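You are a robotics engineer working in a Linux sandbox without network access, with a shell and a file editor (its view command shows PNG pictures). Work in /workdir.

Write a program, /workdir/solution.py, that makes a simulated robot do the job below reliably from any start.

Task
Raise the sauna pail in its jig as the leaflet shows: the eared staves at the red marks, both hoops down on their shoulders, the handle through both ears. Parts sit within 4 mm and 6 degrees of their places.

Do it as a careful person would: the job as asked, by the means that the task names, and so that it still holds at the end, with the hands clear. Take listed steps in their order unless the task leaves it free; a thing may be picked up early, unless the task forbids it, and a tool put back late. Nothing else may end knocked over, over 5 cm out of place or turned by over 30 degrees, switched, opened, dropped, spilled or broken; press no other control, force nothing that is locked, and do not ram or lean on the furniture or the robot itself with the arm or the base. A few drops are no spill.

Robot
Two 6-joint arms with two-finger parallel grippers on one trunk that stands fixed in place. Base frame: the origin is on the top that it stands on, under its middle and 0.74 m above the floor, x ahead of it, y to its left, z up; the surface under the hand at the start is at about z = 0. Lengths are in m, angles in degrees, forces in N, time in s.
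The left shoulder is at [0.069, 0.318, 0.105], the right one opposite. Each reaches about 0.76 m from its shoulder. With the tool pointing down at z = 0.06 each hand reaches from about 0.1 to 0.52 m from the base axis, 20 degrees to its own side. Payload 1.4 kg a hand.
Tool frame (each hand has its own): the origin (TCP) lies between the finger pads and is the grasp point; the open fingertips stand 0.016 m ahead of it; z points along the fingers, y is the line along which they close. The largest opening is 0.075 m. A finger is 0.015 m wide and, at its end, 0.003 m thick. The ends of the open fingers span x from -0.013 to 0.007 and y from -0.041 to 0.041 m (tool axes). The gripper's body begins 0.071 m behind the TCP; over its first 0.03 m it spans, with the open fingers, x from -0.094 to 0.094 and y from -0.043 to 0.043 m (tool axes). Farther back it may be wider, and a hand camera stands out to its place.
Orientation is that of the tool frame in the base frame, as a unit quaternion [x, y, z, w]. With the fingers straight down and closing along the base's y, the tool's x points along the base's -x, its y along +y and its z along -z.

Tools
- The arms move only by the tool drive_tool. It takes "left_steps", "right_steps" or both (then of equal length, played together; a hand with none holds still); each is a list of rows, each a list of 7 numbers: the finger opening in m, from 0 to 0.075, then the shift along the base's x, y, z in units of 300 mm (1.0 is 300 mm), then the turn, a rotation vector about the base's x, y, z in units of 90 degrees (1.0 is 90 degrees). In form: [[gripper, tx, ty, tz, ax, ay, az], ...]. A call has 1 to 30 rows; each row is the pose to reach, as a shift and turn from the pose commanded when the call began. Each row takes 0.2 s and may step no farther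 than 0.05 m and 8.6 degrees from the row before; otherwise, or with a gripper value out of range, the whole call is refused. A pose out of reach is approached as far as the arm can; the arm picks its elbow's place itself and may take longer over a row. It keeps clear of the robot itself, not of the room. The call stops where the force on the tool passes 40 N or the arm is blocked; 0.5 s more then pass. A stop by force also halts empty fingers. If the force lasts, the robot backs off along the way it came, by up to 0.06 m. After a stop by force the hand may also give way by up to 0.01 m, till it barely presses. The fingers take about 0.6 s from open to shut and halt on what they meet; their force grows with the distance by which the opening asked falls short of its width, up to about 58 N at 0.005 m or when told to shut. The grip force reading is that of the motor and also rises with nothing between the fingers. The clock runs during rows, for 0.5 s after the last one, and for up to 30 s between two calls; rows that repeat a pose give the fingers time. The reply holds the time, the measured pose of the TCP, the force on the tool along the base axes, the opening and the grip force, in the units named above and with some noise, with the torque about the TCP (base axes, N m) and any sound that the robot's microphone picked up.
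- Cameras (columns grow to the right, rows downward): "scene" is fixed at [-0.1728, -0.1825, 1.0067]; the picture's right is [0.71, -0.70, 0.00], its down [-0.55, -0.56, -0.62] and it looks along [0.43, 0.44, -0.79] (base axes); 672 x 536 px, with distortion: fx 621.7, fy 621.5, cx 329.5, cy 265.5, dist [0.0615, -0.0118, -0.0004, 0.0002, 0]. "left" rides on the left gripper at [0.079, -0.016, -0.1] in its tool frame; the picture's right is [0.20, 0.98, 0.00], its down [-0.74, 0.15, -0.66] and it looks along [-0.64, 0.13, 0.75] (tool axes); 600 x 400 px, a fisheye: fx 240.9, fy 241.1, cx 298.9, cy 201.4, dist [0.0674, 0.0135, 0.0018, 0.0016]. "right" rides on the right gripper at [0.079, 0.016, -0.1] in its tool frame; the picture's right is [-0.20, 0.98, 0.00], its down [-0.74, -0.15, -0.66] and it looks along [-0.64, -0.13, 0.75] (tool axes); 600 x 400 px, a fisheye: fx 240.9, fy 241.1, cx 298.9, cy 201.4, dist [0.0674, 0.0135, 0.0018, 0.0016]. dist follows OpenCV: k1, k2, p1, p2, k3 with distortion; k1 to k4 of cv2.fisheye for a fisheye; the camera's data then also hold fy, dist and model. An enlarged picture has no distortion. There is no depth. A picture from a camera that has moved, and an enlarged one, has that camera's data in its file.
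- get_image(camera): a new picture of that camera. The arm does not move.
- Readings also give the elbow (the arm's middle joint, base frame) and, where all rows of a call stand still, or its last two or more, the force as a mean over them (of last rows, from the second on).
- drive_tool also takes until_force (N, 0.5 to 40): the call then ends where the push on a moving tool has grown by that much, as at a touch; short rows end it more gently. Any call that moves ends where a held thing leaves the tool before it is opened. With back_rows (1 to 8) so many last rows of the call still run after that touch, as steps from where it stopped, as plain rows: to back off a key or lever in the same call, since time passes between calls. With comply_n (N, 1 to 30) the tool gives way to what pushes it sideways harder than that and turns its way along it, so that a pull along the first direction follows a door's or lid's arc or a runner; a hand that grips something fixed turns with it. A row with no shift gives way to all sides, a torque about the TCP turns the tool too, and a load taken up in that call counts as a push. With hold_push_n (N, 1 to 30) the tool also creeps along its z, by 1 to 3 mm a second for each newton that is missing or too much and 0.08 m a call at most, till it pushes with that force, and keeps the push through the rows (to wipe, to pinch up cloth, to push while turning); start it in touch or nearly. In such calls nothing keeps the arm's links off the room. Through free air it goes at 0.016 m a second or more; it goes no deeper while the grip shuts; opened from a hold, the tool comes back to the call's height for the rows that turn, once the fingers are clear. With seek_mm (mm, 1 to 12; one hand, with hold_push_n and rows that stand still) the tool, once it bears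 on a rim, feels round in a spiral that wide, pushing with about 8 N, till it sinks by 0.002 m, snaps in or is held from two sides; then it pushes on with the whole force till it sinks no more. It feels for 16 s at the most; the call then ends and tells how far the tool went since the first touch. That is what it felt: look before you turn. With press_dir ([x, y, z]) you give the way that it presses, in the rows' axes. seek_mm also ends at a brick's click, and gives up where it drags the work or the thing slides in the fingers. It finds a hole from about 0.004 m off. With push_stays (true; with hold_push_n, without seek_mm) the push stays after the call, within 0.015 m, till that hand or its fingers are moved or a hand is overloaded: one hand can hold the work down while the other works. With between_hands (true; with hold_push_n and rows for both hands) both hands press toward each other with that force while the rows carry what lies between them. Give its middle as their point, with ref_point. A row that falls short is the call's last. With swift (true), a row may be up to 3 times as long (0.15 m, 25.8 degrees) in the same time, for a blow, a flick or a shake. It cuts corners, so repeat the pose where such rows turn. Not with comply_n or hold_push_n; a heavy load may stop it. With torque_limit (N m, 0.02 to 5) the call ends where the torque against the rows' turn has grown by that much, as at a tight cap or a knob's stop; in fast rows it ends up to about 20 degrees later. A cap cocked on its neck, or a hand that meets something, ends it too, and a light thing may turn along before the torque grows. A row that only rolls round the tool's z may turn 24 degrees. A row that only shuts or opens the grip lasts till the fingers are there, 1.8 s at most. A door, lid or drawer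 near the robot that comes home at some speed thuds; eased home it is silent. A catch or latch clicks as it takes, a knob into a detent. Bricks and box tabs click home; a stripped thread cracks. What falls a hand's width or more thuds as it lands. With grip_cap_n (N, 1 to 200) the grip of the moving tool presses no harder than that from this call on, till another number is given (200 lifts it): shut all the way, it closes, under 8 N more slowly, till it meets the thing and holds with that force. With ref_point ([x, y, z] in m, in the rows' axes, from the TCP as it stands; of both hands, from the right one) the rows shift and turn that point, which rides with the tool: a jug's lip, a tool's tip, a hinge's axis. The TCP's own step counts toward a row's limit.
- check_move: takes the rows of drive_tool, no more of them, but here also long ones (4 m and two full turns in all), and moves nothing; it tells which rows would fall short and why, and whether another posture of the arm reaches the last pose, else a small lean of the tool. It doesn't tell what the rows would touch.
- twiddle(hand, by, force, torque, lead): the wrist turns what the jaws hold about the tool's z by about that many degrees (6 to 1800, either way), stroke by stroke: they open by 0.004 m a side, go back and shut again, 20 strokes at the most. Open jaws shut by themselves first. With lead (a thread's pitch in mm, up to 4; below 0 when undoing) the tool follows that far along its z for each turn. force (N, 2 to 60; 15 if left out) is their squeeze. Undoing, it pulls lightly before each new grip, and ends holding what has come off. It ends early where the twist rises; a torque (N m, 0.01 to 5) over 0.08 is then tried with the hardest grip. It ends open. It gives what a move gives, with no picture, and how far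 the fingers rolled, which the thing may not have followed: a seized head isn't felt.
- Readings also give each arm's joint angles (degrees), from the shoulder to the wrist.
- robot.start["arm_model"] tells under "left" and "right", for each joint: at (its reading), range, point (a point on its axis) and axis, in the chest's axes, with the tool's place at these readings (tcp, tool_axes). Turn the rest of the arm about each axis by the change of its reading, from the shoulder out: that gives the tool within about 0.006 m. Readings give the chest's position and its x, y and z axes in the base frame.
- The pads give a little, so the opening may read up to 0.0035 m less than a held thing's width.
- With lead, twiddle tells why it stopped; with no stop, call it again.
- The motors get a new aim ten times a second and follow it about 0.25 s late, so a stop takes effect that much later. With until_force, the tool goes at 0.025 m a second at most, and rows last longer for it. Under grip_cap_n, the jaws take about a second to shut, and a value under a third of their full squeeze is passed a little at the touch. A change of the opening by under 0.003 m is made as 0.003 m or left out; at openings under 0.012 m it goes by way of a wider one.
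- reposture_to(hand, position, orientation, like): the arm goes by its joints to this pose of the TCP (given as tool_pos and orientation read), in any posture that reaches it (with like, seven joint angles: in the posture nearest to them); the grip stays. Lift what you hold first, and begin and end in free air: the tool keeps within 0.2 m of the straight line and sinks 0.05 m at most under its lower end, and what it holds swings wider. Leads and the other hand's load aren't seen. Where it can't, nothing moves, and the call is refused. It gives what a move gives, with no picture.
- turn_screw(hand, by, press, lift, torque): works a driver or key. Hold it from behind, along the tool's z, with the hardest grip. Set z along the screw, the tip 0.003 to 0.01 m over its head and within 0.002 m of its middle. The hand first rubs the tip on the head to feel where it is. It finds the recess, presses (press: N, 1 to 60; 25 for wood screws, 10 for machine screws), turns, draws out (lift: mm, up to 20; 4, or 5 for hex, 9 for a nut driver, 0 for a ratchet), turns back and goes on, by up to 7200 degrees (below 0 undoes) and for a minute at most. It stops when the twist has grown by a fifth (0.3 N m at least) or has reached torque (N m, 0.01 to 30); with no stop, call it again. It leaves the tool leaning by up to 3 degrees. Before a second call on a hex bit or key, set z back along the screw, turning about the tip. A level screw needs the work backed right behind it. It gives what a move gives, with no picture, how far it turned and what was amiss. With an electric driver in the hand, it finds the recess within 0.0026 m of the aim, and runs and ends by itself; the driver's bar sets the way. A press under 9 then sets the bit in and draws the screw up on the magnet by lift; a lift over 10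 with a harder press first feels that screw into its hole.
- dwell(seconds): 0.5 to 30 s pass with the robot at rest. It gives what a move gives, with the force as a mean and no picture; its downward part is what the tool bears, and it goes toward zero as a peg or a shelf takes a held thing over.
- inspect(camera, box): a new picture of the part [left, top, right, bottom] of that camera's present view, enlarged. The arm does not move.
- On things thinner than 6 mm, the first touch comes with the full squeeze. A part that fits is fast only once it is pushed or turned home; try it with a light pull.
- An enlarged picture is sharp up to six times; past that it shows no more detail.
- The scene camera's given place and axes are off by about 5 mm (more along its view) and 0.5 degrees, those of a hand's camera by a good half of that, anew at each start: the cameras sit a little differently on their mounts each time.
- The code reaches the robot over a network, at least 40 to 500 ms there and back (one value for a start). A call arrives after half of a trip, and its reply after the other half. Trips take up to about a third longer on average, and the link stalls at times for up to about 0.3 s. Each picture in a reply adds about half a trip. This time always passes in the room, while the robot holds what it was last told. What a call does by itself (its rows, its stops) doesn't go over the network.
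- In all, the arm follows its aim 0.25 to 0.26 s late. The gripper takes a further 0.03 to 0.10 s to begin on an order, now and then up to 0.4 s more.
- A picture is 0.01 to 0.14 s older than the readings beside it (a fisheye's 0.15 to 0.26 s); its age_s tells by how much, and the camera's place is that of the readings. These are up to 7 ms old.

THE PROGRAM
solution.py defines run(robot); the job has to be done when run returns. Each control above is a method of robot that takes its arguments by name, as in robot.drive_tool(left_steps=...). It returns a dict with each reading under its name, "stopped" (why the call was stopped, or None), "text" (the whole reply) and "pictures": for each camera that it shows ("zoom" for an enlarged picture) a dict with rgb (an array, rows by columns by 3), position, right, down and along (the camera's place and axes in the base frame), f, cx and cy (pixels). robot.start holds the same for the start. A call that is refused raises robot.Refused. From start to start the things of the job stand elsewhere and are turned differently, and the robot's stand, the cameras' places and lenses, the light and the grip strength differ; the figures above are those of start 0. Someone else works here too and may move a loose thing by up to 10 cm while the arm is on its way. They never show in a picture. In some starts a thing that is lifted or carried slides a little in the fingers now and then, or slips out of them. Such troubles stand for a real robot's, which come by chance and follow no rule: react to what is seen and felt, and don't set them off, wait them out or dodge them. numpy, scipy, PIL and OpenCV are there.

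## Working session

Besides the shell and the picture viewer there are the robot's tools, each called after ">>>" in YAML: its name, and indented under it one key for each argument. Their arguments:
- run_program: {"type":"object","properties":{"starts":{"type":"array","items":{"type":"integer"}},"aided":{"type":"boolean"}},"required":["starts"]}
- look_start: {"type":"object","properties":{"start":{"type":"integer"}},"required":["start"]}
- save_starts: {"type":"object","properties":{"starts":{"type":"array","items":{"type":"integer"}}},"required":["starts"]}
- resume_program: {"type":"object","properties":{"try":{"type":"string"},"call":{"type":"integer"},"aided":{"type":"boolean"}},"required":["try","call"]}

Start 0 reads:
t: 0.0
left_tool_pos: [0.1864, 0.6268, 0.1138]
left_orientation: [-0.009, 1.0, 0.005, 0.001]
left_contact_force: [0.2, 1.1, 0.2]
left_moment: [0.03, 0.01, -0.01]
left_opening: 0.075
left_grip_force: 0.0
left_joint angles: [-62.4, 21.0, 0.0, 82.2, 76.2, 90.2, -61.4]
left_elbow: [0.113, 0.402, 0.352]
right_tool_pos: [0.3984, -0.2947, 0.1222]
right_orientation: [0.002, 1.0, 0.004, -0.009]
right_contact_force: [-0.7, -0.4, 0.1]
right_moment: [-0.01, -0.01, 0.01]
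right_opening: 0.075
right_grip_force: 0.0
right_joint angles: [0.5, 25.9, 0.0, 73.5, 81.6, 89.5, 0.8]
right_elbow: [0.1949, -0.299, 0.3428]
chest position: [-0.0001, -0.0, 0.1048]
chest axes: [[1.0, 0.0, 0.0], [0.0, 1.0, 0.0], [0.0, 0.0, 1.0]]
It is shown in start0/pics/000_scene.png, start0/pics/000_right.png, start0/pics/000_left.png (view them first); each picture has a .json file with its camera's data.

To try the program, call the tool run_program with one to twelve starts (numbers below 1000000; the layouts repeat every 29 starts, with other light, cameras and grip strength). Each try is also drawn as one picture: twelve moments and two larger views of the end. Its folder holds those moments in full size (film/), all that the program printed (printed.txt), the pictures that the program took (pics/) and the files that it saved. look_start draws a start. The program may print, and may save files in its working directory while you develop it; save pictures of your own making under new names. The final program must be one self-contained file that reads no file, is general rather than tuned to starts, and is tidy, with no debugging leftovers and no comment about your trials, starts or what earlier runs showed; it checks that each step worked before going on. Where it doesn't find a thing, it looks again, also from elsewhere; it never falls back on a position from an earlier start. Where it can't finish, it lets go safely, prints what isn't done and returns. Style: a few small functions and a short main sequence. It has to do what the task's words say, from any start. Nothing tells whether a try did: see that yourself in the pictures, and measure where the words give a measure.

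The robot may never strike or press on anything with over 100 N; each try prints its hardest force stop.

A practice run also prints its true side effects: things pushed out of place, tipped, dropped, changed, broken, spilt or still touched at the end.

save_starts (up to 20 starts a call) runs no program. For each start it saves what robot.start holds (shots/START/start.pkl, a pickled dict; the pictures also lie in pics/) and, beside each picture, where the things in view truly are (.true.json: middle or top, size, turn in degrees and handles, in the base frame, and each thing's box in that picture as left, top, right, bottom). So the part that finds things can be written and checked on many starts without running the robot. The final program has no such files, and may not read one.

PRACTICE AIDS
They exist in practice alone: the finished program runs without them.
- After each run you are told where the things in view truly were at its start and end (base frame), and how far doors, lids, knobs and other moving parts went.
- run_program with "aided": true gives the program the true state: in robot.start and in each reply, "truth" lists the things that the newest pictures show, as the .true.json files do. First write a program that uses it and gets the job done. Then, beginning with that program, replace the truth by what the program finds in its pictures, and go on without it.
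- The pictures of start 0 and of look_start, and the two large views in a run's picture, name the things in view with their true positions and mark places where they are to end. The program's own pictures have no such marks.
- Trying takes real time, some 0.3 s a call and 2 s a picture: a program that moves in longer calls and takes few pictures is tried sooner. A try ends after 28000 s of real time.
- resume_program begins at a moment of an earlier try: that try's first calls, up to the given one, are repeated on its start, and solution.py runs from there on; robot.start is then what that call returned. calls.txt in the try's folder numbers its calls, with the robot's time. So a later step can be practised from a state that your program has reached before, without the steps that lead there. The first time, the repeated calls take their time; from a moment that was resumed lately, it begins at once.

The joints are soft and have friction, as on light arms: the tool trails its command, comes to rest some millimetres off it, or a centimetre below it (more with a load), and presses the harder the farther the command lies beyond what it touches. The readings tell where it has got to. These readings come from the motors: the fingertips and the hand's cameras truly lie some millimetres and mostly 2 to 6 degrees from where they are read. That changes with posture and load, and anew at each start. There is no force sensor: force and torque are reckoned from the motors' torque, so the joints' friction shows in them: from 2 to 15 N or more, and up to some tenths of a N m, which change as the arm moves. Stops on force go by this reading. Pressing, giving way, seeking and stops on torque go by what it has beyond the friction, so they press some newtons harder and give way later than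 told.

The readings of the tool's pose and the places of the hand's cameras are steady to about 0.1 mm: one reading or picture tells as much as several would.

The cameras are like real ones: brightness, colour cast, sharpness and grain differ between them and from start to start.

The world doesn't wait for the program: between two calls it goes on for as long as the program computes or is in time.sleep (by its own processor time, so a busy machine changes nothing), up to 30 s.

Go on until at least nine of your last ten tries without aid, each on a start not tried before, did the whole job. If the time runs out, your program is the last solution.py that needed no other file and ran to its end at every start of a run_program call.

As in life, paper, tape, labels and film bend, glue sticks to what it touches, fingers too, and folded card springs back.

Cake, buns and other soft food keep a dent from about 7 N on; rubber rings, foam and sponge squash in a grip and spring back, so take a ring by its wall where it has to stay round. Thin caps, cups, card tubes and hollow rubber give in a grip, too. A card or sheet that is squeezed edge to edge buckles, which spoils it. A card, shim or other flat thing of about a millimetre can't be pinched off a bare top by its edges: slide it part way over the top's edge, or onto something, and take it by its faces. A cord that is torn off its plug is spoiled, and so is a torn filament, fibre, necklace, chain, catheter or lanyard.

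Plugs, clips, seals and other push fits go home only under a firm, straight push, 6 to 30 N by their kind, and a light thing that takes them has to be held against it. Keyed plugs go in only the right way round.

```bash
cd /workdir; ls -laR . | head -60; cat start0/pics/*.json; nproc; free -g; python3 -V
```

```text
.:
total 16
drwxr-xr-x  4 agent agent 4096 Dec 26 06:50 .
drwxr-xr-x 22 root  root  4096 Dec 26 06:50 ..
drwxr-xr-x  2 agent agent 4096 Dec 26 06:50 pics
drwxr-xr-x  3 agent agent 4096 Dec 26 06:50 start0

./pics:
total 8
drwxr-xr-x 2 agent agent 4096 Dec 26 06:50 .
drwxr-xr-x 4 agent agent 4096 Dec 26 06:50 ..

./start0:
total 12
drwxr-xr-x 3 agent agent 4096 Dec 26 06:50 .
drwxr-xr-x 4 agent agent 4096 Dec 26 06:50 ..
drwxr-xr-x 2 agent agent 4096 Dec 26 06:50 pics

./start0/pics:
total 1228
drwxr-xr-x 2 agent agent   4096 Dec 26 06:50 .
drwxr-xr-x 3 agent agent   4096 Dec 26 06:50 ..
-rw-r--r-- 1 agent agent    268 Jan  1  1970 000_left.json
-rw-r--r-- 1 agent agent 349328 Jan  1  1970 000_left.png
-rw-r--r-- 1 agent agent    274 Jan  1  1970 000_right.json
-rw-r--r-- 1 agent agent 336192 Jan  1  1970 000_right.png
-rw-r--r-- 1 agent agent    279 Jan  1  1970 000_scene.json
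-rw-r--r-- 1 agent agent 542755 Jan  1  1970 000_scene.png
{"position": [0.1074, 0.6087, 0.214], "right": [-0.2196, 0.9755, 0.01], "down": [0.734, 0.1585, 0.6603], "along": [0.6427, 0.1523, -0.7509], "f": 240.9, "cx": 298.9, "cy": 201.4, "fy": 241.1, "dist": [0.0674, 0.0135, 0.0018, 0.0016], "model": "fisheye", "age_s": 0.23}{"position": [0.3213, -0.2795, 0.2242], "right": [0.2078, 0.9782, 0.005], "down": [0.7493, -0.1624, 0.6419], "along": [0.6287, -0.1297, -0.7667], "f": 240.9, "cx": 298.9, "cy": 201.4, "fy": 241.1, "dist": [0.0674, 0.0135, 0.0018, 0.0016], "model": "fisheye", "age_s": 0.193}{"position": [-0.1728, -0.1825, 1.0067], "right": [0.7128, -0.7014, 0.0], "down": [-0.5529, -0.5619, -0.6153], "along": [0.4315, 0.4386, -0.7883], "f": 621.7, "cx": 329.5, "cy": 265.5, "fy": 621.5, "dist": [0.0615, -0.0118, -0.0004, 0.0002, 0], "model": "radial", "age_s": 0.079}2
               total        used        free      shared  buff/cache   available
Mem:               3           0           3           0           0           3
Swap:              0           0           0
Python 3.13.15
```

View /workdir/start0/pics/000_scene.png

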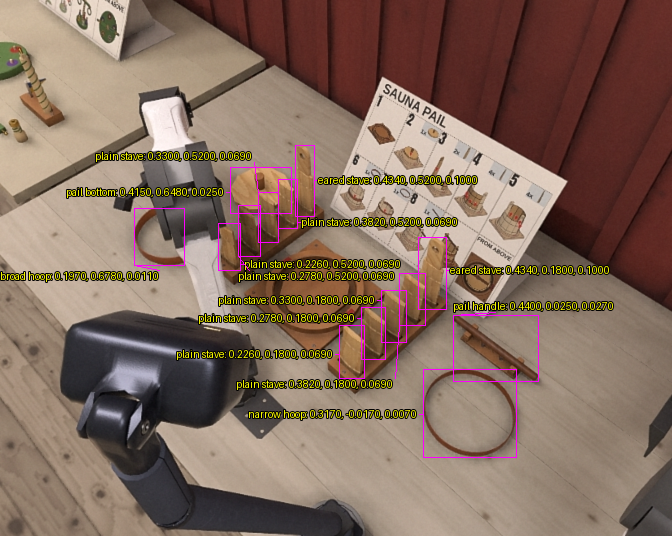

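View /workdir/start0/pics/000_right.png

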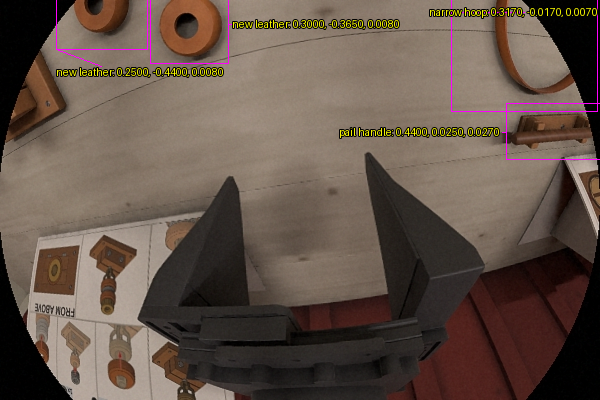

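View /workdir/start0/pics/000_left.png

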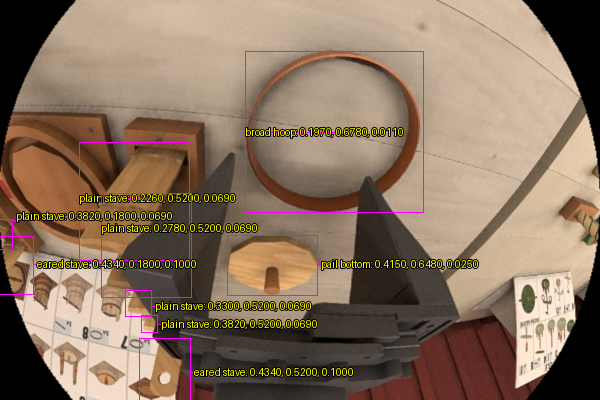

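>>> save_starts:
  starts: [0,1,2,3,4,5,6,7,8,9,10,11,12,13,14,15,16,17,18,19]

```text
shots/0: start.pkl, pics/000_scene.true.json, pics/000_right.true.json, pics/000_left.true.json
start 1: the simulator could not run this start; take another
shots/2: start.pkl, pics/000_scene.true.json, pics/000_right.true.json, pics/000_left.true.json
shots/3: start.pkl, pics/000_scene.true.json, pics/000_right.true.json, pics/000_left.true.json
start 4: the simulator could not run this start; take another
shots/5: start.pkl, pics/000_scene.true.json, pics/000_right.true.json, pics/000_left.true.json
shots/6: start.pkl, pics/000_scene.true.json, pics/000_right.true.json, pics/000_left.true.json
shots/7: start.pkl, pics/000_scene.true.json, pics/000_right.true.json, pics/000_left.true.json
shots/8: start.pkl, pics/000_scene.true.json, pics/000_right.true.json, pics/000_left.true.json
shots/9: start.pkl, pics/000_scene.true.json, pics/000_right.true.json, pics/000_left.true.json
shots/10: start.pkl, pics/000_scene.true.json, pics/000_right.true.json, pics/000_left.true.json
shots/11: start.pkl, pics/000_scene.true.json, pics/000_right.true.json, pics/000_left.true.json
shots/12: start.pkl, pics/000_scene.true.json, pics/000_right.true.json, pics/000_left.true.json
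start 13: the simulator could not run this start; take another
shots/14: start.pkl, pics/000_scene.true.json, pics/000_right.true.json, pics/000_left.true.json
shots/15: start.pkl, pics/000_scene.true.json, pics/000_right.true.json, pics/000_left.true.json
shots/16: start.pkl, pics/000_scene.true.json, pics/000_right.true.json, pics/000_left.true.json
start 17: the simulator could not run this start; take another
shots/18: start.pkl, pics/000_scene.true.json, pics/000_right.true.json, pics/000_left.true.json
start 19: the simulator could not run this start; take another
```

```bash
cd /workdir; ls -R shots | head -40; cat shots/0/pics/*scene.true.json; python3 -c "
import pickle
d=pickle.load(open('shots/0/start.pkl','rb'))
for k,v in d.items():
    if k!='pictures': print(k,':',v)
print({k:{a:(b if a!='rgb' else b.shape) for a,b in v.items()} for k,v in d['pictures'].items()})
"; pip list 2>/dev/null
```

```text
shots:
0
10
11
12
14
15
16
18
2
3
5
6
7
8
9

shots/0:
pics
start.pkl

shots/0/pics:
000_left.json
000_left.png
000_left.true.json
000_right.json
000_right.png
000_right.true.json
000_scene.json
000_scene.png
000_scene.true.json

shots/10:
pics
start.pkl

shots/10/pics:
000_left.json
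000_left.png
000_left.true.json
{"time_s": 0.0, "things": [{"name": "pail bottom", "centre": [0.415, 0.648, 0.025], "size": [0.131, 0.138, 0.05], "yaw": -98.0, "tilt": 0, "foot_top_z": [0.0, 0.05], "box": [230, 167, 291, 213]}, {"name": "plain stave", "centre": [0.226, 0.52, 0.069], "size": [0.05, 0.015, 0.125], "yaw": -90.0, "tilt": 0, "foot_top_z": [0.006, 0.131], "box": [218, 223, 240, 270]}, {"name": "plain stave", "centre": [0.278, 0.52, 0.069], "size": [0.05, 0.015, 0.125], "yaw": -90.0, "tilt": 0, "foot_top_z": [0.006, 0.131], "box": [238, 205, 260, 256]}, {"name": "plain stave", "centre": [0.33, 0.52, 0.069], "size": [0.05, 0.015, 0.125], "yaw": -90.0, "tilt": 0, "foot_top_z": [0.006, 0.131], "box": [258, 192, 278, 242]}, {"name": "plain stave", "centre": [0.382, 0.52, 0.069], "size": [0.05, 0.015, 0.125], "yaw": -90.0, "tilt": 0, "foot_top_z": [0.006, 0.131], "box": [278, 179, 297, 228]}, {"name": "eared stave", "centre": [0.434, 0.52, 0.1], "size": [0.05, 0.015, 0.187], "yaw": -90.0, "tilt": 0, "foot_top_z": [0.006, 0.193], "box": [295, 145, 314, 216]}, {"name": "plain stave", "centre": [0.226, 0.18, 0.069], "size": [0.05, 0.015, 0.125], "yaw": -90.0, "tilt": 0, "foot_top_z": [0.006, 0.131], "box": [339, 325, 364, 378]}, {"name": "plain stave", "centre": [0.278, 0.18, 0.069], "size": [0.05, 0.015, 0.125], "yaw": -90.0, "tilt": 0, "foot_top_z": [0.006, 0.131], "box": [361, 307, 385, 359]}, {"name": "plain stave", "centre": [0.33, 0.18, 0.069], "size": [0.05, 0.015, 0.125], "yaw": -90.0, "tilt": 0, "foot_top_z": [0.006, 0.131], "box": [381, 290, 406, 342]}, {"name": "plain stave", "centre": [0.382, 0.18, 0.069], "size": [0.05, 0.015, 0.125], "yaw": -90.0, "tilt": 0, "foot_top_z": [0.006, 0.131], "box": [399, 273, 425, 325]}, {"name": "eared stave", "centre": [0.434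, 0.18, 0.1], "size": [0.05, 0.015, 0.187], "yaw": -90.0, "tilt": 0, "foot_top_z": [0.006, 0.193], "box": [418, 237, 446, 309]}, {"name": "broad hoop", "centre": [0.197, 0.678, 0.011], "size": [0.163, 0.162, 0.022], "yaw": -104.0, "tilt": 0, "foot_top_z": [0.0, 0.022], "box": [134, 208, 184, 265]}, {"name": "narrow hoop", "centre": [0.317, -0.017, 0.007], "size": [0.156, 0.155, 0.014], "yaw": -92.0, "tilt": 0, "foot_top_z": [0.0, 0.014], "box": [423, 369, 516, 457]}, {"name": "pail handle", "centre": [0.44, 0.025, 0.027], "size": [0.18, 0.014, 0.014], "yaw": -90.0, "tilt": 0, "foot_top_z": [0.02, 0.034], "box": [453, 315, 538, 381]}, {"name": "new leather", "centre": [0.3, -0.365, 0.008], "size": [0.051, 0.051, 0.016], "yaw": -90.0, "tilt": 0, "foot_top_z": [0.0, 0.016]}, {"name": "new leather", "centre": [0.25, -0.44, 0.008], "size": [0.051, 0.051, 0.016], "yaw": -90.0, "tilt": 0, "foot_top_z": [0.0, 0.016]}]}stopped : None
text : t: 0.0
left_tool_pos: [0.1864, 0.6268, 0.1138]
left_orientation: [-0.009, 1.0, 0.005, 0.001]
left_contact_force: [0.2, 1.1, 0.2]
left_moment: [0.03, 0.01, -0.01]
left_opening: 0.075
left_grip_force: 0.0
left_joint angles: [-62.4, 21.0, 0.0, 82.2, 76.2, 90.2, -61.4]
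left_elbow: [0.113, 0.402, 0.352]
right_tool_pos: [0.3984, -0.2947, 0.1222]
right_orientation: [0.002, 1.0, 0.004, -0.009]
right_contact_force: [-0.7, -0.4, 0.1]
right_moment: [-0.01, -0.01, 0.01]
right_opening: 0.075
right_grip_force: 0.0
right_joint angles: [0.5, 25.9, 0.0, 73.5, 81.6, 89.5, 0.8]
right_elbow: [0.1949, -0.299, 0.3428]
chest position: [-0.0001, -0.0, 0.1048]
chest axes: [[1.0, 0.0, 0.0], [0.0, 1.0, 0.0], [0.0, 0.0, 1.0]]
t : 0.0
left_tool_pos : [0.1864, 0.6268, 0.1138]
left_orientation : [-0.009, 1.0, 0.005, 0.001]
left_contact_force : [0.2, 1.1, 0.2]
left_moment : [0.03, 0.01, -0.01]
left_opening : 0.075
left_grip_force : 0.0
left_joint angles : [-62.4, 21.0, 0.0, 82.2, 76.2, 90.2, -61.4]
left_elbow : [0.113, 0.402, 0.352]
right_tool_pos : [0.3984, -0.2947, 0.1222]
right_orientation : [0.002, 1.0, 0.004, -0.009]
right_contact_force : [-0.7, -0.4, 0.1]
right_moment : [-0.01, -0.01, 0.01]
right_opening : 0.075
right_grip_force : 0.0
right_joint angles : [0.5, 25.9, 0.0, 73.5, 81.6, 89.5, 0.8]
right_elbow : [0.1949, -0.299, 0.3428]
chest position : [-0.0001, -0.0, 0.1048]
chest axes : [[1.0, 0.0, 0.0], [0.0, 1.0, 0.0], [0.0, 0.0, 1.0]]
arm_model : {'left': {'at': [-62.45, 20.98, 0.0, 82.19, 76.24, 90.17, -61.44], 'range': [[-148.0, 173.0], [-88.0, 118.0], [0.0, 0.0], [2.0, 175.0], [-88.0, 88.0], [2.0, 178.0], [-118.0, 118.0]], 'point': [[0.06, 0.3, -0.0409], [0.0693, 0.3177, 0.0], [0.0693, 0.3177, 0.0], [0.113, 0.4015, 0.2465], [0.2297, 0.6251, 0.2492], [0.2483, 0.6608, 0.1756], [0.2301, 0.6262, 0.1399]], 'axis': [[0.0, 0.0, -1.0], [-0.8866, 0.4626, 0.0], [0.0, 0.0, 0.0], [-0.8866, 0.4626, 0.0], [-0.8866, 0.4626, 0.0], [0.4625, 0.8865, 0.0105], [-0.0023, -0.0106, 0.9999]], 'slides': [False, False, False, False, False, False, False], 'tcp': [0.1864, 0.6268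, 0.0088], 'tool_axes': [[-0.9998, -0.0176, -0.0025], [-0.0176, 0.9998, 0.0106], [0.0023, 0.0106, -0.9999]]}, 'right': {'at': [0.52, 25.87, 0.0, 73.55, 81.62, 89.48, 0.76], 'range': [[-148.0, 173.0], [-88.0, 118.0], [0.0, 0.0], [2.0, 175.0], [-88.0, 88.0], [2.0, 178.0], [-118.0, 118.0]], 'point': [[0.06, -0.3, -0.0409], [0.08, -0.2998, 0.0], [0.08, -0.2998, 0.0], [0.1952, -0.2987, 0.2376], [0.4467, -0.2964, 0.2567], [0.4848, -0.2961, 0.182], [0.4447, -0.2962, 0.1474]], 'axis': [[0.0, 0.0, 1.0], [-0.0091, 1.0, 0.0], [0.0, 0.0, 0.0], [-0.0091, 1.0, 0.0], [-0.0091, 1.0, 0.0], [-0.9998, -0.0091, 0.018], [-0.0181, 0.0089, -0.9998]], 'slides': [False, False, False, False, False, False, False], 'tcp': [0.3984, -0.2948, 0.0172], 'tool_axes': [[-0.9998, 0.0041, 0.0181], [0.0043, 1.0, 0.0088], [-0.0181, 0.0089, -0.9998]]}}
{'scene': {'position': array([-0.1728, -0.1825,  1.0067]), 'right': array([ 0.7128, -0.7014,  0.    ]), 'down': array([-0.5529, -0.5619, -0.6153]), 'along': array([ 0.4315,  0.4386, -0.7883]), 'f': 621.7, 'cx': 329.5, 'cy': 265.5, 'fy': 621.5, 'dist': array([ 0.0615, -0.0118, -0.0004,  0.0002,  0.    ]), 'model': 'radial', 'age_s': 0.079, 'rgb': (536, 672, 3)}, 'right': {'position': array([ 0.3213, -0.2795,  0.2242]), 'right': array([0.2078, 0.9782, 0.005 ]), 'down': array([ 0.7493, -0.1624,  0.6419]), 'along': array([ 0.6287, -0.1297, -0.7667]), 'f': 240.9, 'cx': 298.9, 'cy': 201.4, 'fy': 241.1, 'dist': array([0.0674, 0.0135, 0.0018, 0.0016]), 'model': 'fisheye', 'age_s': 0.193, 'rgb': (400, 600, 3)}, 'left': {'position': array([0.1074, 0.6087, 0.214 ]), 'right': array([-0.2196,  0.9755,  0.01  ]), 'down': array([0.734 , 0.1585, 0.6603]), 'along': array([ 0.6427,  0.1523, -0.7509]), 'f': 240.9, 'cx': 298.9, 'cy': 201.4, 'fy': 241.1, 'dist': array([0.0674, 0.0135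, 0.0018, 0.0016]), 'model': 'fisheye', 'age_s': 0.23, 'rgb': (400, 600, 3)}}
```

```bash
cd /workdir; mkdir -p v; python3 -c "
from PIL import Image
import glob
ids=[0,2,3,5,6,7,8,9,10,11,12,14,15,16,18]
for k in range(0,15,6):
    im=Image.new('RGB',(672*3,536*2))
    for i,s in enumerate(ids[k:k+6]):
        im.paste(Image.open(f'shots/{s}/pics/000_scene.png').convert('RGB'),(672*(i%3),536*(i//3)))
    im.save(f'v/m{k//6}.png')
"
python3 - <<'E'
import json,pickle
for s in [0,2,3,5,6,7,8,9,10,11,12,14,15,16,18]:
    d=pickle.load(open(f'/workdir/shots/{s}/start.pkl','rb'))
    t=json.load(open(f'/workdir/shots/{s}/pics/000_scene.true.json'))
    print(s,d['left_tool_pos'],d['right_tool_pos'],d['pictures']['scene']['position'],d['chest position'], d['arm_model']['left']['point'][0])
    for x in t['things']:
        if 'plain' in x['name'] : continue
        print('    ',x['name'],x['centre'],x['size'],x['yaw'])
E
```

```text
0 [0.1864, 0.6268, 0.1138] [0.3984, -0.2947, 0.1222] [-0.1728 -0.1825  1.0067] [-0.0001, -0.0, 0.1048] [0.06, 0.3, -0.0409]
     pail bottom [0.415, 0.648, 0.025] [0.131, 0.138, 0.05] -98.0
     eared stave [0.434, 0.52, 0.1] [0.05, 0.015, 0.187] -90.0
     eared stave [0.434, 0.18, 0.1] [0.05, 0.015, 0.187] -90.0
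     broad hoop [0.197, 0.678, 0.011] [0.163, 0.162, 0.022] -104.0
     narrow hoop [0.317, -0.017, 0.007] [0.156, 0.155, 0.014] -92.0
     pail handle [0.44, 0.025, 0.027] [0.18, 0.014, 0.014] -90.0
     new leather [0.3, -0.365, 0.008] [0.051, 0.051, 0.016] -90.0
     new leather [0.25, -0.44, 0.008] [0.051, 0.051, 0.016] -90.0
2 [0.1863, 0.6285, 0.1167] [0.3981, -0.2952, 0.1221] [-0.0223  0.4199  1.1688] [0.0, -0.0001, 0.1049] [0.06, 0.3, -0.0409]
     pail bottom [0.479, 0.657, 0.025] [0.131, 0.138, 0.05] -120.0
     eared stave [0.434, 0.52, 0.1] [0.05, 0.015, 0.187] -90.0
     eared stave [0.434, 0.18, 0.1] [0.05, 0.015, 0.187] -90.0
     broad hoop [0.27, 0.708, 0.011] [0.163, 0.162, 0.022] -96.0
     narrow hoop [0.183, 0.006, 0.007] [0.156, 0.155, 0.014] -83.0
     pail handle [0.44, 0.025, 0.027] [0.18, 0.014, 0.014] -90.0
     new leather [0.3, -0.365, 0.008] [0.051, 0.051, 0.016] -90.0
     new leather [0.25, -0.44, 0.008] [0.051, 0.051, 0.016] -90.0
3 [0.1852, 0.6292, 0.1166] [0.3982, -0.2951, 0.1224] [-0.1293  0.2262  1.5396] [0.0001, 0.0001, 0.105] [0.06, 0.3, -0.0409]
     pail bottom [0.434, 0.699, 0.025] [0.131, 0.138, 0.05] -89.0
     eared stave [0.434, 0.519, 0.1] [0.05, 0.015, 0.187] -90.0
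     eared stave [0.434, 0.18, 0.1] [0.05, 0.015, 0.187] -90.0
     broad hoop [0.244, 0.681, 0.011] [0.163, 0.162, 0.022] -89.0
     narrow hoop [0.207, 0.002, 0.007] [0.156, 0.155, 0.014] -117.0
     pail handle [0.44, 0.025, 0.027] [0.18, 0.014, 0.014] -90.0
     new leather [0.3, -0.365, 0.008] [0.051, 0.051, 0.016] -90.0
     new leather [0.25, -0.44, 0.008] [0.051, 0.051, 0.016] -90.0
5 [0.1837, 0.6244, 0.1116] [0.398, -0.2956, 0.1223] [-0.1123 -0.5293  0.7162] [0.0, -0.0, 0.1051] [0.06, 0.3, -0.0409]
     pail bottom [0.491, 0.636, 0.025] [0.131, 0.138, 0.05] -98.0
     eared stave [0.434, 0.521, 0.1] [0.05, 0.015, 0.187] -88.0
     eared stave [0.434, 0.18, 0.1] [0.05, 0.015, 0.187] -90.0
     broad hoop [0.251, 0.717, 0.011] [0.163, 0.162, 0.022] -89.0
     narrow hoop [0.327, 0.042, 0.007] [0.156, 0.155, 0.014] -88.0
     pail handle [0.44, 0.025, 0.027] [0.18, 0.014, 0.014] -90.0
     new leather [0.3, -0.365, 0.008] [0.051, 0.051, 0.016] -90.0
     new leather [0.25, -0.44, 0.008] [0.051, 0.051, 0.016] -90.0
6 [0.1861, 0.6284, 0.1166] [0.3982, -0.2949, 0.1219] [-0.0122  0.4423  1.18  ] [0.0002, 0.0001, 0.1051] [0.06, 0.3, -0.0409]
     pail bottom [0.486, 0.691, 0.025] [0.131, 0.138, 0.05] -78.0
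     eared stave [0.434, 0.52, 0.1] [0.05, 0.015, 0.187] -90.0
     eared stave [0.434, 0.18, 0.1] [0.05, 0.015, 0.187] -90.0
     broad hoop [0.278, 0.715, 0.011] [0.163, 0.162, 0.022] -75.0
     narrow hoop [0.179, 0.033, 0.007] [0.156, 0.155, 0.014] -99.0
     pail handle [0.44, 0.025, 0.027] [0.18, 0.014, 0.014] -90.0
     new leather [0.3, -0.365, 0.008] [0.051, 0.051, 0.016] -90.0
     new leather [0.25, -0.44, 0.008] [0.051, 0.051, 0.016] -90.0
7 [0.1881, 0.6268, 0.0957] [0.3986, -0.2951, 0.1225] [-0.4021 -0.7181  0.9623] [0.0003, -0.0001, 0.1051] [0.06, 0.3, -0.0409]
     pail bottom [0.503, 0.672, 0.025] [0.131, 0.138, 0.05] -98.0
     eared stave [0.434, 0.519, 0.1] [0.05, 0.015, 0.187] -90.0
     eared stave [0.434, 0.18, 0.1] [0.05, 0.015, 0.187] -90.0
     broad hoop [0.278, 0.668, 0.011] [0.163, 0.162, 0.022] -101.0
     narrow hoop [0.203, 0.032, 0.007] [0.156, 0.155, 0.014] -107.0
     pail handle [0.44, 0.025, 0.027] [0.18, 0.014, 0.014] -90.0
     new leather [0.3, -0.365, 0.008] [0.051, 0.051, 0.016] -90.0
     new leather [0.25, -0.44, 0.008] [0.051, 0.051, 0.016] -90.0
8 [0.1857, 0.6287, 0.1171] [0.3979, -0.2947, 0.1222] [-0.1495 -0.3723  0.8301] [-0.0001, 0.0001, 0.1048] [0.06, 0.3, -0.0409]
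     pail bottom [0.594, 0.584, 0.025] [0.131, 0.138, 0.05] -78.0
     eared stave [0.434, 0.52, 0.1] [0.05, 0.015, 0.187] -90.0
     eared stave [0.434, 0.18, 0.1] [0.05, 0.015, 0.187] -90.0
     broad hoop [0.2, 0.691, 0.011] [0.163, 0.162, 0.022] -102.0
     narrow hoop [0.247, -0.015, 0.007] [0.156, 0.155, 0.014] -89.0
     pail handle [0.44, 0.025, 0.027] [0.18, 0.014, 0.014] -90.0
     new leather [0.3, -0.365, 0.008] [0.051, 0.051, 0.016] -90.0
     new leather [0.25, -0.44, 0.008] [0.051, 0.051, 0.016] -90.0
9 [0.1864, 0.6227, 0.1128] [0.3979, -0.2949, 0.1222] [-0.0428 -0.2116  1.4652] [-0.0001, 0.0001, 0.105] [0.06, 0.3, -0.0409]
     pail bottom [0.378, 0.733, 0.025] [0.131, 0.138, 0.05] -97.0
     eared stave [0.434, 0.52, 0.1] [0.05, 0.015, 0.187] -90.0
     eared stave [0.434, 0.18, 0.1] [0.05, 0.015, 0.187] -90.0
     broad hoop [0.185, 0.671, 0.011] [0.163, 0.162, 0.022] -79.0
     narrow hoop [0.278, 0.021, 0.007] [0.156, 0.155, 0.014] -99.0
     pail handle [0.44, 0.025, 0.027] [0.18, 0.014, 0.014] -90.0
     new leather [0.3, -0.365, 0.008] [0.051, 0.051, 0.016] -90.0
     new leather [0.25, -0.44, 0.008] [0.051, 0.051, 0.016] -90.0
10 [0.1902, 0.6265, 0.1155] [0.3985, -0.2949, 0.1223] [0.0576 0.327  1.1973] [0.0001, 0.0001, 0.105] [0.06, 0.3, -0.0409]
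     pail bottom [0.575, 0.64, 0.025] [0.131, 0.138, 0.05] -85.0
     eared stave [0.434, 0.519, 0.1] [0.05, 0.015, 0.187] -90.0
     eared stave [0.434, 0.18, 0.1] [0.05, 0.015, 0.187] -90.0
     broad hoop [0.265, 0.672, 0.011] [0.163, 0.162, 0.022] -87.0
     narrow hoop [0.231, 0.0, 0.007] [0.156, 0.155, 0.014] -75.0
     pail handle [0.44, 0.025, 0.027] [0.18, 0.014, 0.014] -90.0
     new leather [0.3, -0.365, 0.008] [0.051, 0.051, 0.016] -90.0
     new leather [0.25, -0.44, 0.008] [0.051, 0.051, 0.016] -90.0
11 [0.1855, 0.6288, 0.1168] [0.3975, -0.2953, 0.1224] [-0.1269 -0.4676  0.8376] [-0.0001, 0.0001, 0.1052] [0.06, 0.3, -0.0409]
     pail bottom [0.515, 0.66, 0.025] [0.131, 0.138, 0.05] -65.0
     eared stave [0.434, 0.52, 0.1] [0.05, 0.015, 0.187] -90.0
     eared stave [0.434, 0.18, 0.1] [0.05, 0.015, 0.187] -90.0
     broad hoop [0.259, 0.689, 0.011] [0.163, 0.162, 0.022] -104.0
     narrow hoop [0.218, -0.004, 0.007] [0.156, 0.155, 0.014] -61.0
     pail handle [0.44, 0.025, 0.027] [0.18, 0.014, 0.014] -90.0
     new leather [0.3, -0.365, 0.008] [0.051, 0.051, 0.016] -90.0
     new leather [0.25, -0.44, 0.008] [0.051, 0.051, 0.016] -90.0
12 [0.3976, 0.2931, 0.1057] [0.3981, -0.2951, 0.122] [0.0105 0.1575 1.1873] [-0.0001, 0.0002, 0.1049] [0.06, 0.3, -0.0409]
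     pail bottom [0.418, 0.679, 0.025] [0.131, 0.138, 0.05] -73.0
     eared stave [0.434, 0.52, 0.1] [0.05, 0.015, 0.187] -90.0
     eared stave [0.434, 0.18, 0.1] [0.05, 0.015, 0.187] -90.0
     broad hoop [0.184, 0.689, 0.011] [0.163, 0.162, 0.022] -80.0
     narrow hoop [0.293, 0.009, 0.007] [0.156, 0.155, 0.014] -53.0
     pail handle [0.44, 0.025, 0.027] [0.18, 0.014, 0.014] -90.0
     new leather [0.3, -0.365, 0.008] [0.051, 0.051, 0.016] -90.0
     leaflet [0.632, 0.312, 0.133] [0.42, 0.193, 0.265] -92.0
14 [0.1863, 0.6288, 0.1164] [0.3986, -0.2949, 0.1217] [0.0252 0.1663 1.2126] [0.0001, -0.0001, 0.105] [0.06, 0.3, -0.0409]
     pail bottom [0.466, 0.681, 0.025] [0.131, 0.138, 0.05] -72.0
     eared stave [0.434, 0.52, 0.1] [0.05, 0.015, 0.187] -90.0
     eared stave [0.434, 0.18, 0.1] [0.05, 0.015, 0.187] -90.0
     broad hoop [0.261, 0.694, 0.011] [0.163, 0.162, 0.022] -93.0
     narrow hoop [0.213, -0.007, 0.007] [0.156, 0.155, 0.014] -106.0
     pail handle [0.44, 0.025, 0.027] [0.18, 0.014, 0.014] -90.0
     new leather [0.3, -0.365, 0.008] [0.051, 0.051, 0.016] -90.0
     new leather [0.25, -0.44, 0.008] [0.051, 0.051, 0.016] -90.0
15 [0.1881, 0.6272, 0.118] [0.3978, -0.295, 0.1226] [0.0243 0.4636 1.1783] [0.0, -0.0, 0.105] [0.06, 0.3, -0.0409]
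     pail bottom [0.453, 0.68, 0.025] [0.131, 0.138, 0.05] -91.0
     eared stave [0.434, 0.52, 0.1] [0.05, 0.015, 0.187] -90.0
     eared stave [0.434, 0.18, 0.1] [0.05, 0.015, 0.187] -90.0
     broad hoop [0.225, 0.665, 0.011] [0.163, 0.162, 0.022] -79.0
     narrow hoop [0.276, -0.011, 0.007] [0.156, 0.155, 0.014] -79.0
     pail handle [0.44, 0.025, 0.027] [0.18, 0.014, 0.014] -90.0
     new leather [0.3, -0.365, 0.008] [0.051, 0.051, 0.016] -90.0
     new leather [0.25, -0.44, 0.008] [0.051, 0.051, 0.016] -90.0
16 [0.1862, 0.628, 0.1169] [0.3978, -0.2948, 0.1222] [0.0247 0.4581 1.2179] [0.0, -0.0, 0.105] [0.06, 0.3, -0.0409]
     pail bottom [0.479, 0.705, 0.025] [0.131, 0.138, 0.05] -121.0
     eared stave [0.434, 0.52, 0.1] [0.05, 0.015, 0.187] -90.0
     eared stave [0.434, 0.18, 0.1] [0.05, 0.015, 0.187] -90.0
     broad hoop [0.257, 0.692, 0.011] [0.163, 0.162, 0.022] -92.0
     narrow hoop [0.291, -0.017, 0.007] [0.156, 0.155, 0.014] -79.0
     pail handle [0.44, 0.025, 0.027] [0.18, 0.014, 0.014] -90.0
     new leather [0.3, -0.365, 0.008] [0.051, 0.051, 0.016] -90.0
     new leather [0.25, -0.44, 0.008] [0.051, 0.051, 0.016] -90.0
18 [0.1879, 0.6289, 0.1097] [0.3985, -0.2955, 0.1223] [-0.0069  0.0115  1.1482] [-0.0, -0.0001, 0.1052] [0.06, 0.3, -0.0409]
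     pail bottom [0.437, 0.678, 0.025] [0.131, 0.138, 0.05] -83.0
     eared stave [0.434, 0.52, 0.1] [0.05, 0.015, 0.187] -90.0
     eared stave [0.434, 0.18, 0.1] [0.05, 0.015, 0.187] -90.0
     broad hoop [0.231, 0.695, 0.011] [0.163, 0.162, 0.022] -103.0
     narrow hoop [0.18, 0.013, 0.007] [0.156, 0.155, 0.014] -63.0
     pail handle [0.44, 0.025, 0.027] [0.18, 0.014, 0.014] -90.0
     new leather [0.3, -0.365, 0.008] [0.051, 0.051, 0.016] -90.0
     new leather [0.25, -0.44, 0.008] [0.051, 0.051, 0.016] -90.0
```

View /workdir/v/m0.png

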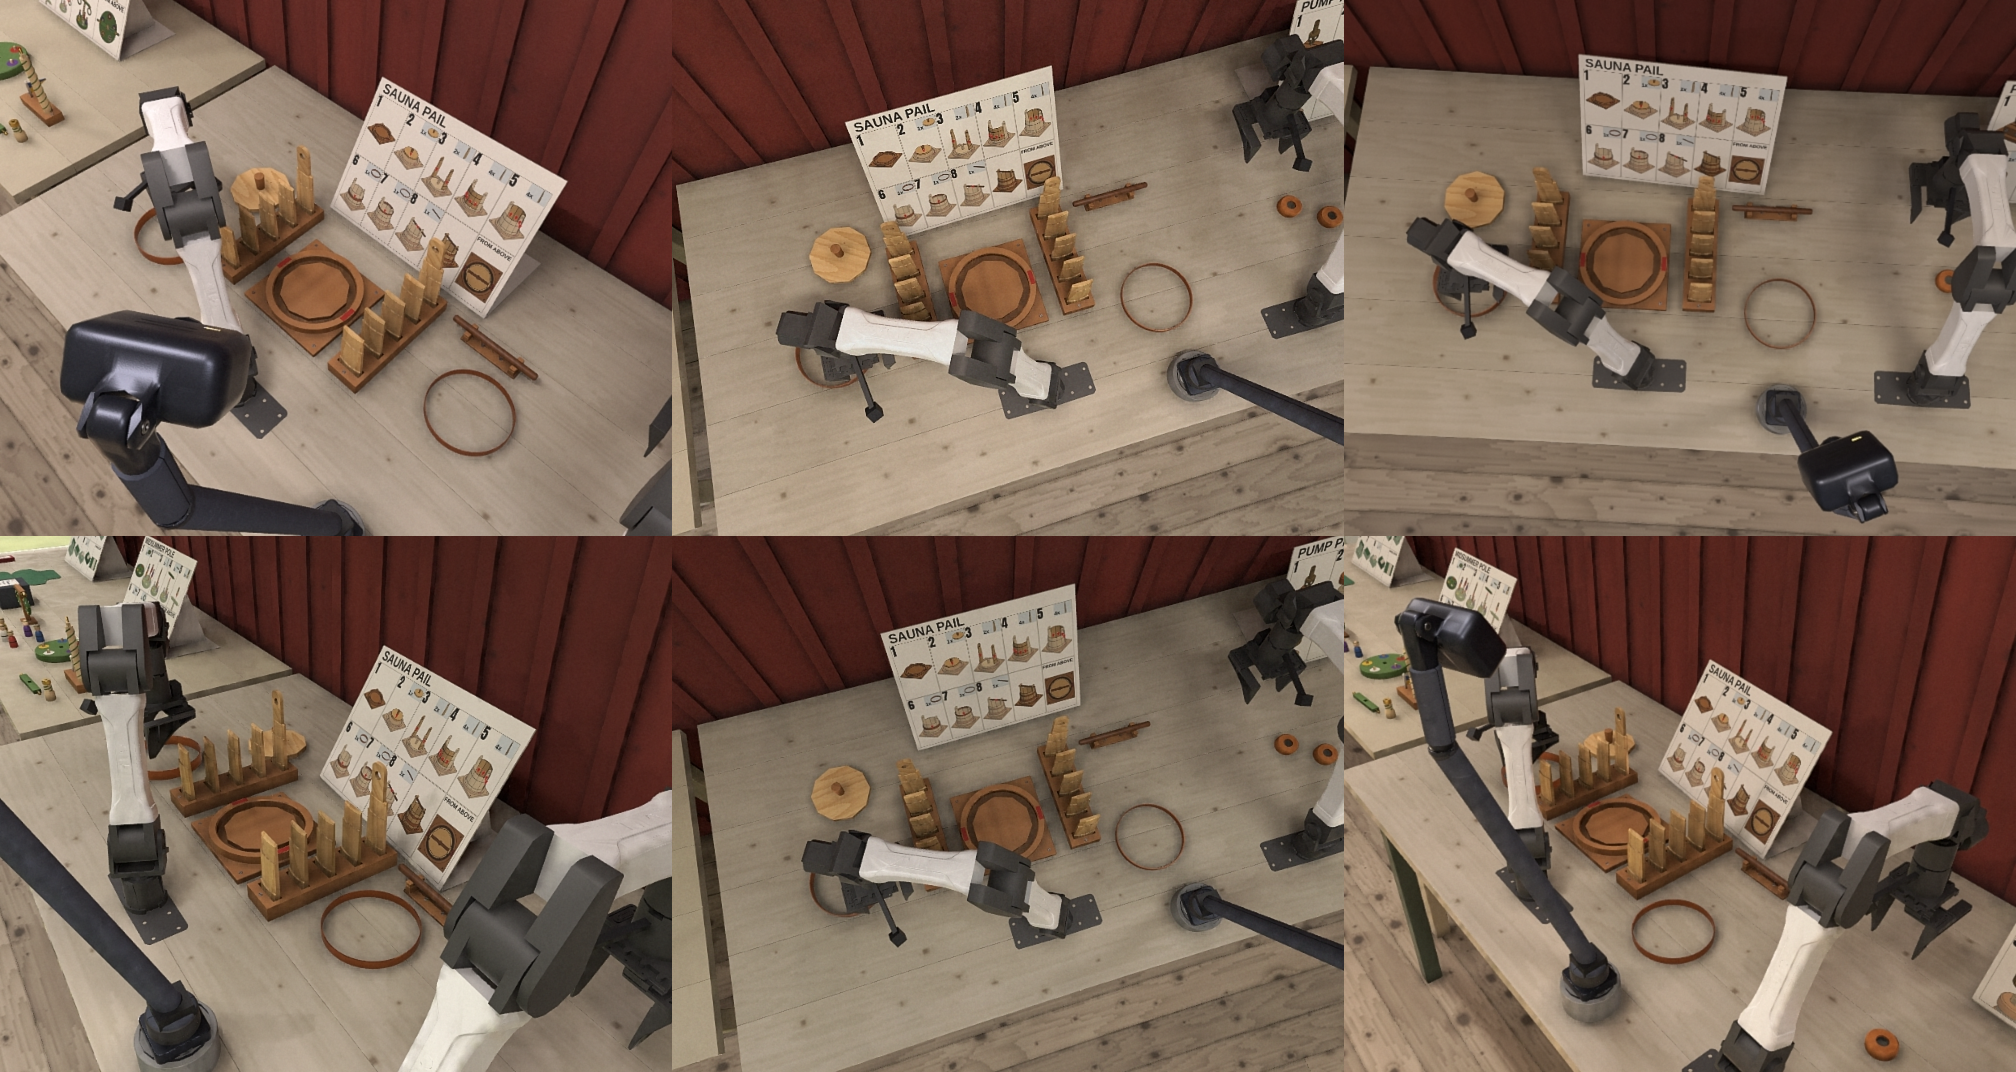

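View /workdir/v/m1.png

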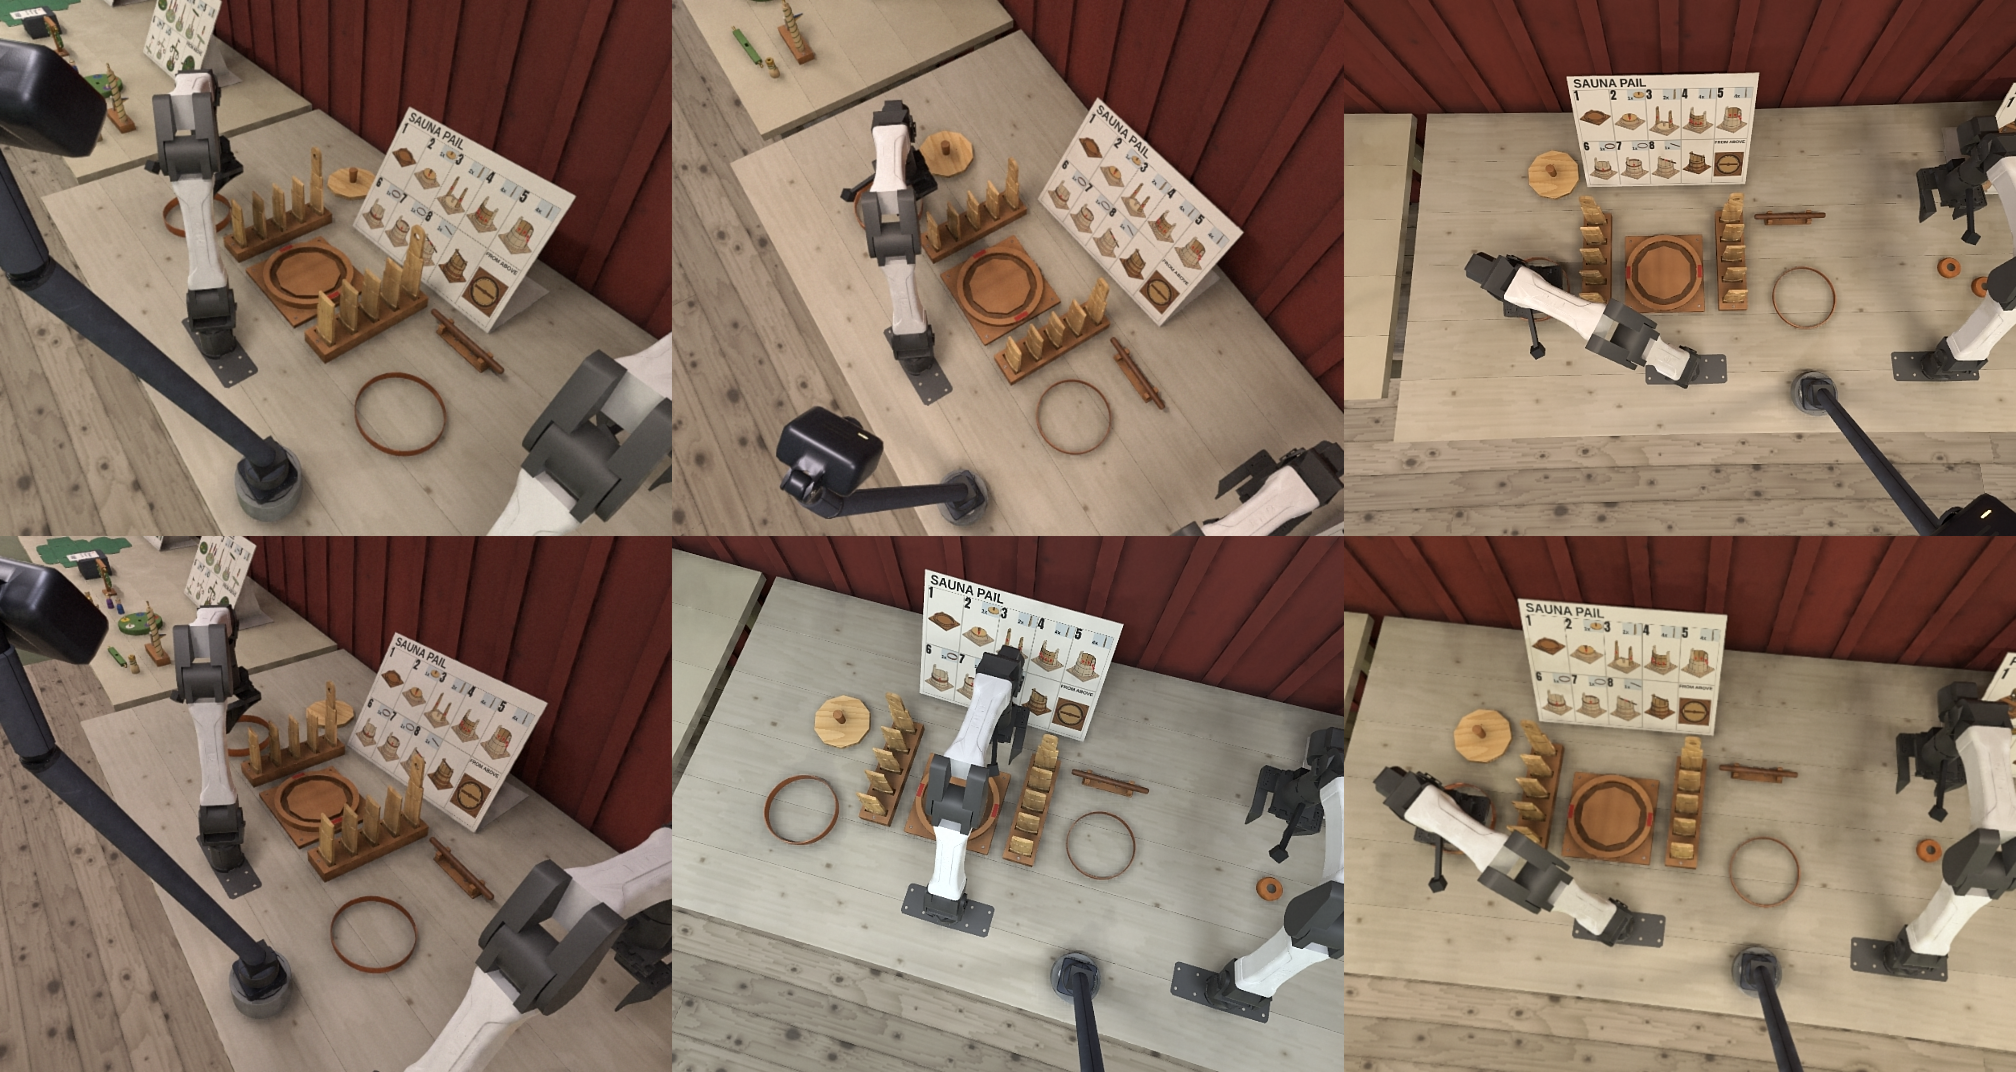

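>>> save_starts:
  starts: [20,21,22,23,24,25,26,27,28,29,30,33,42,46,48]

```text
shots/20: start.pkl, pics/000_scene.true.json, pics/000_right.true.json, pics/000_left.true.json
shots/21: start.pkl, pics/000_scene.true.json, pics/000_right.true.json, pics/000_left.true.json
shots/22: start.pkl, pics/000_scene.true.json, pics/000_right.true.json, pics/000_left.true.json
shots/23: start.pkl, pics/000_scene.true.json, pics/000_right.true.json, pics/000_left.true.json
shots/24: start.pkl, pics/000_scene.true.json, pics/000_right.true.json, pics/000_left.true.json
shots/25: start.pkl, pics/000_scene.true.json, pics/000_right.true.json, pics/000_left.true.json
shots/26: start.pkl, pics/000_scene.true.json, pics/000_right.true.json, pics/000_left.true.json
start 27: the simulator could not run this start; take another
shots/28: start.pkl, pics/000_scene.true.json, pics/000_right.true.json, pics/000_left.true.json
start 29: the simulator could not run this start; take another
shots/30: start.pkl, pics/000_scene.true.json, pics/000_right.true.json, pics/000_left.true.json
shots/33: start.pkl, pics/000_scene.true.json, pics/000_right.true.json, pics/000_left.true.json
shots/42: start.pkl, pics/000_scene.true.json, pics/000_right.true.json, pics/000_left.true.json
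start 46: the simulator could not run this start; take another
start 48: the simulator could not run this start; take another
```

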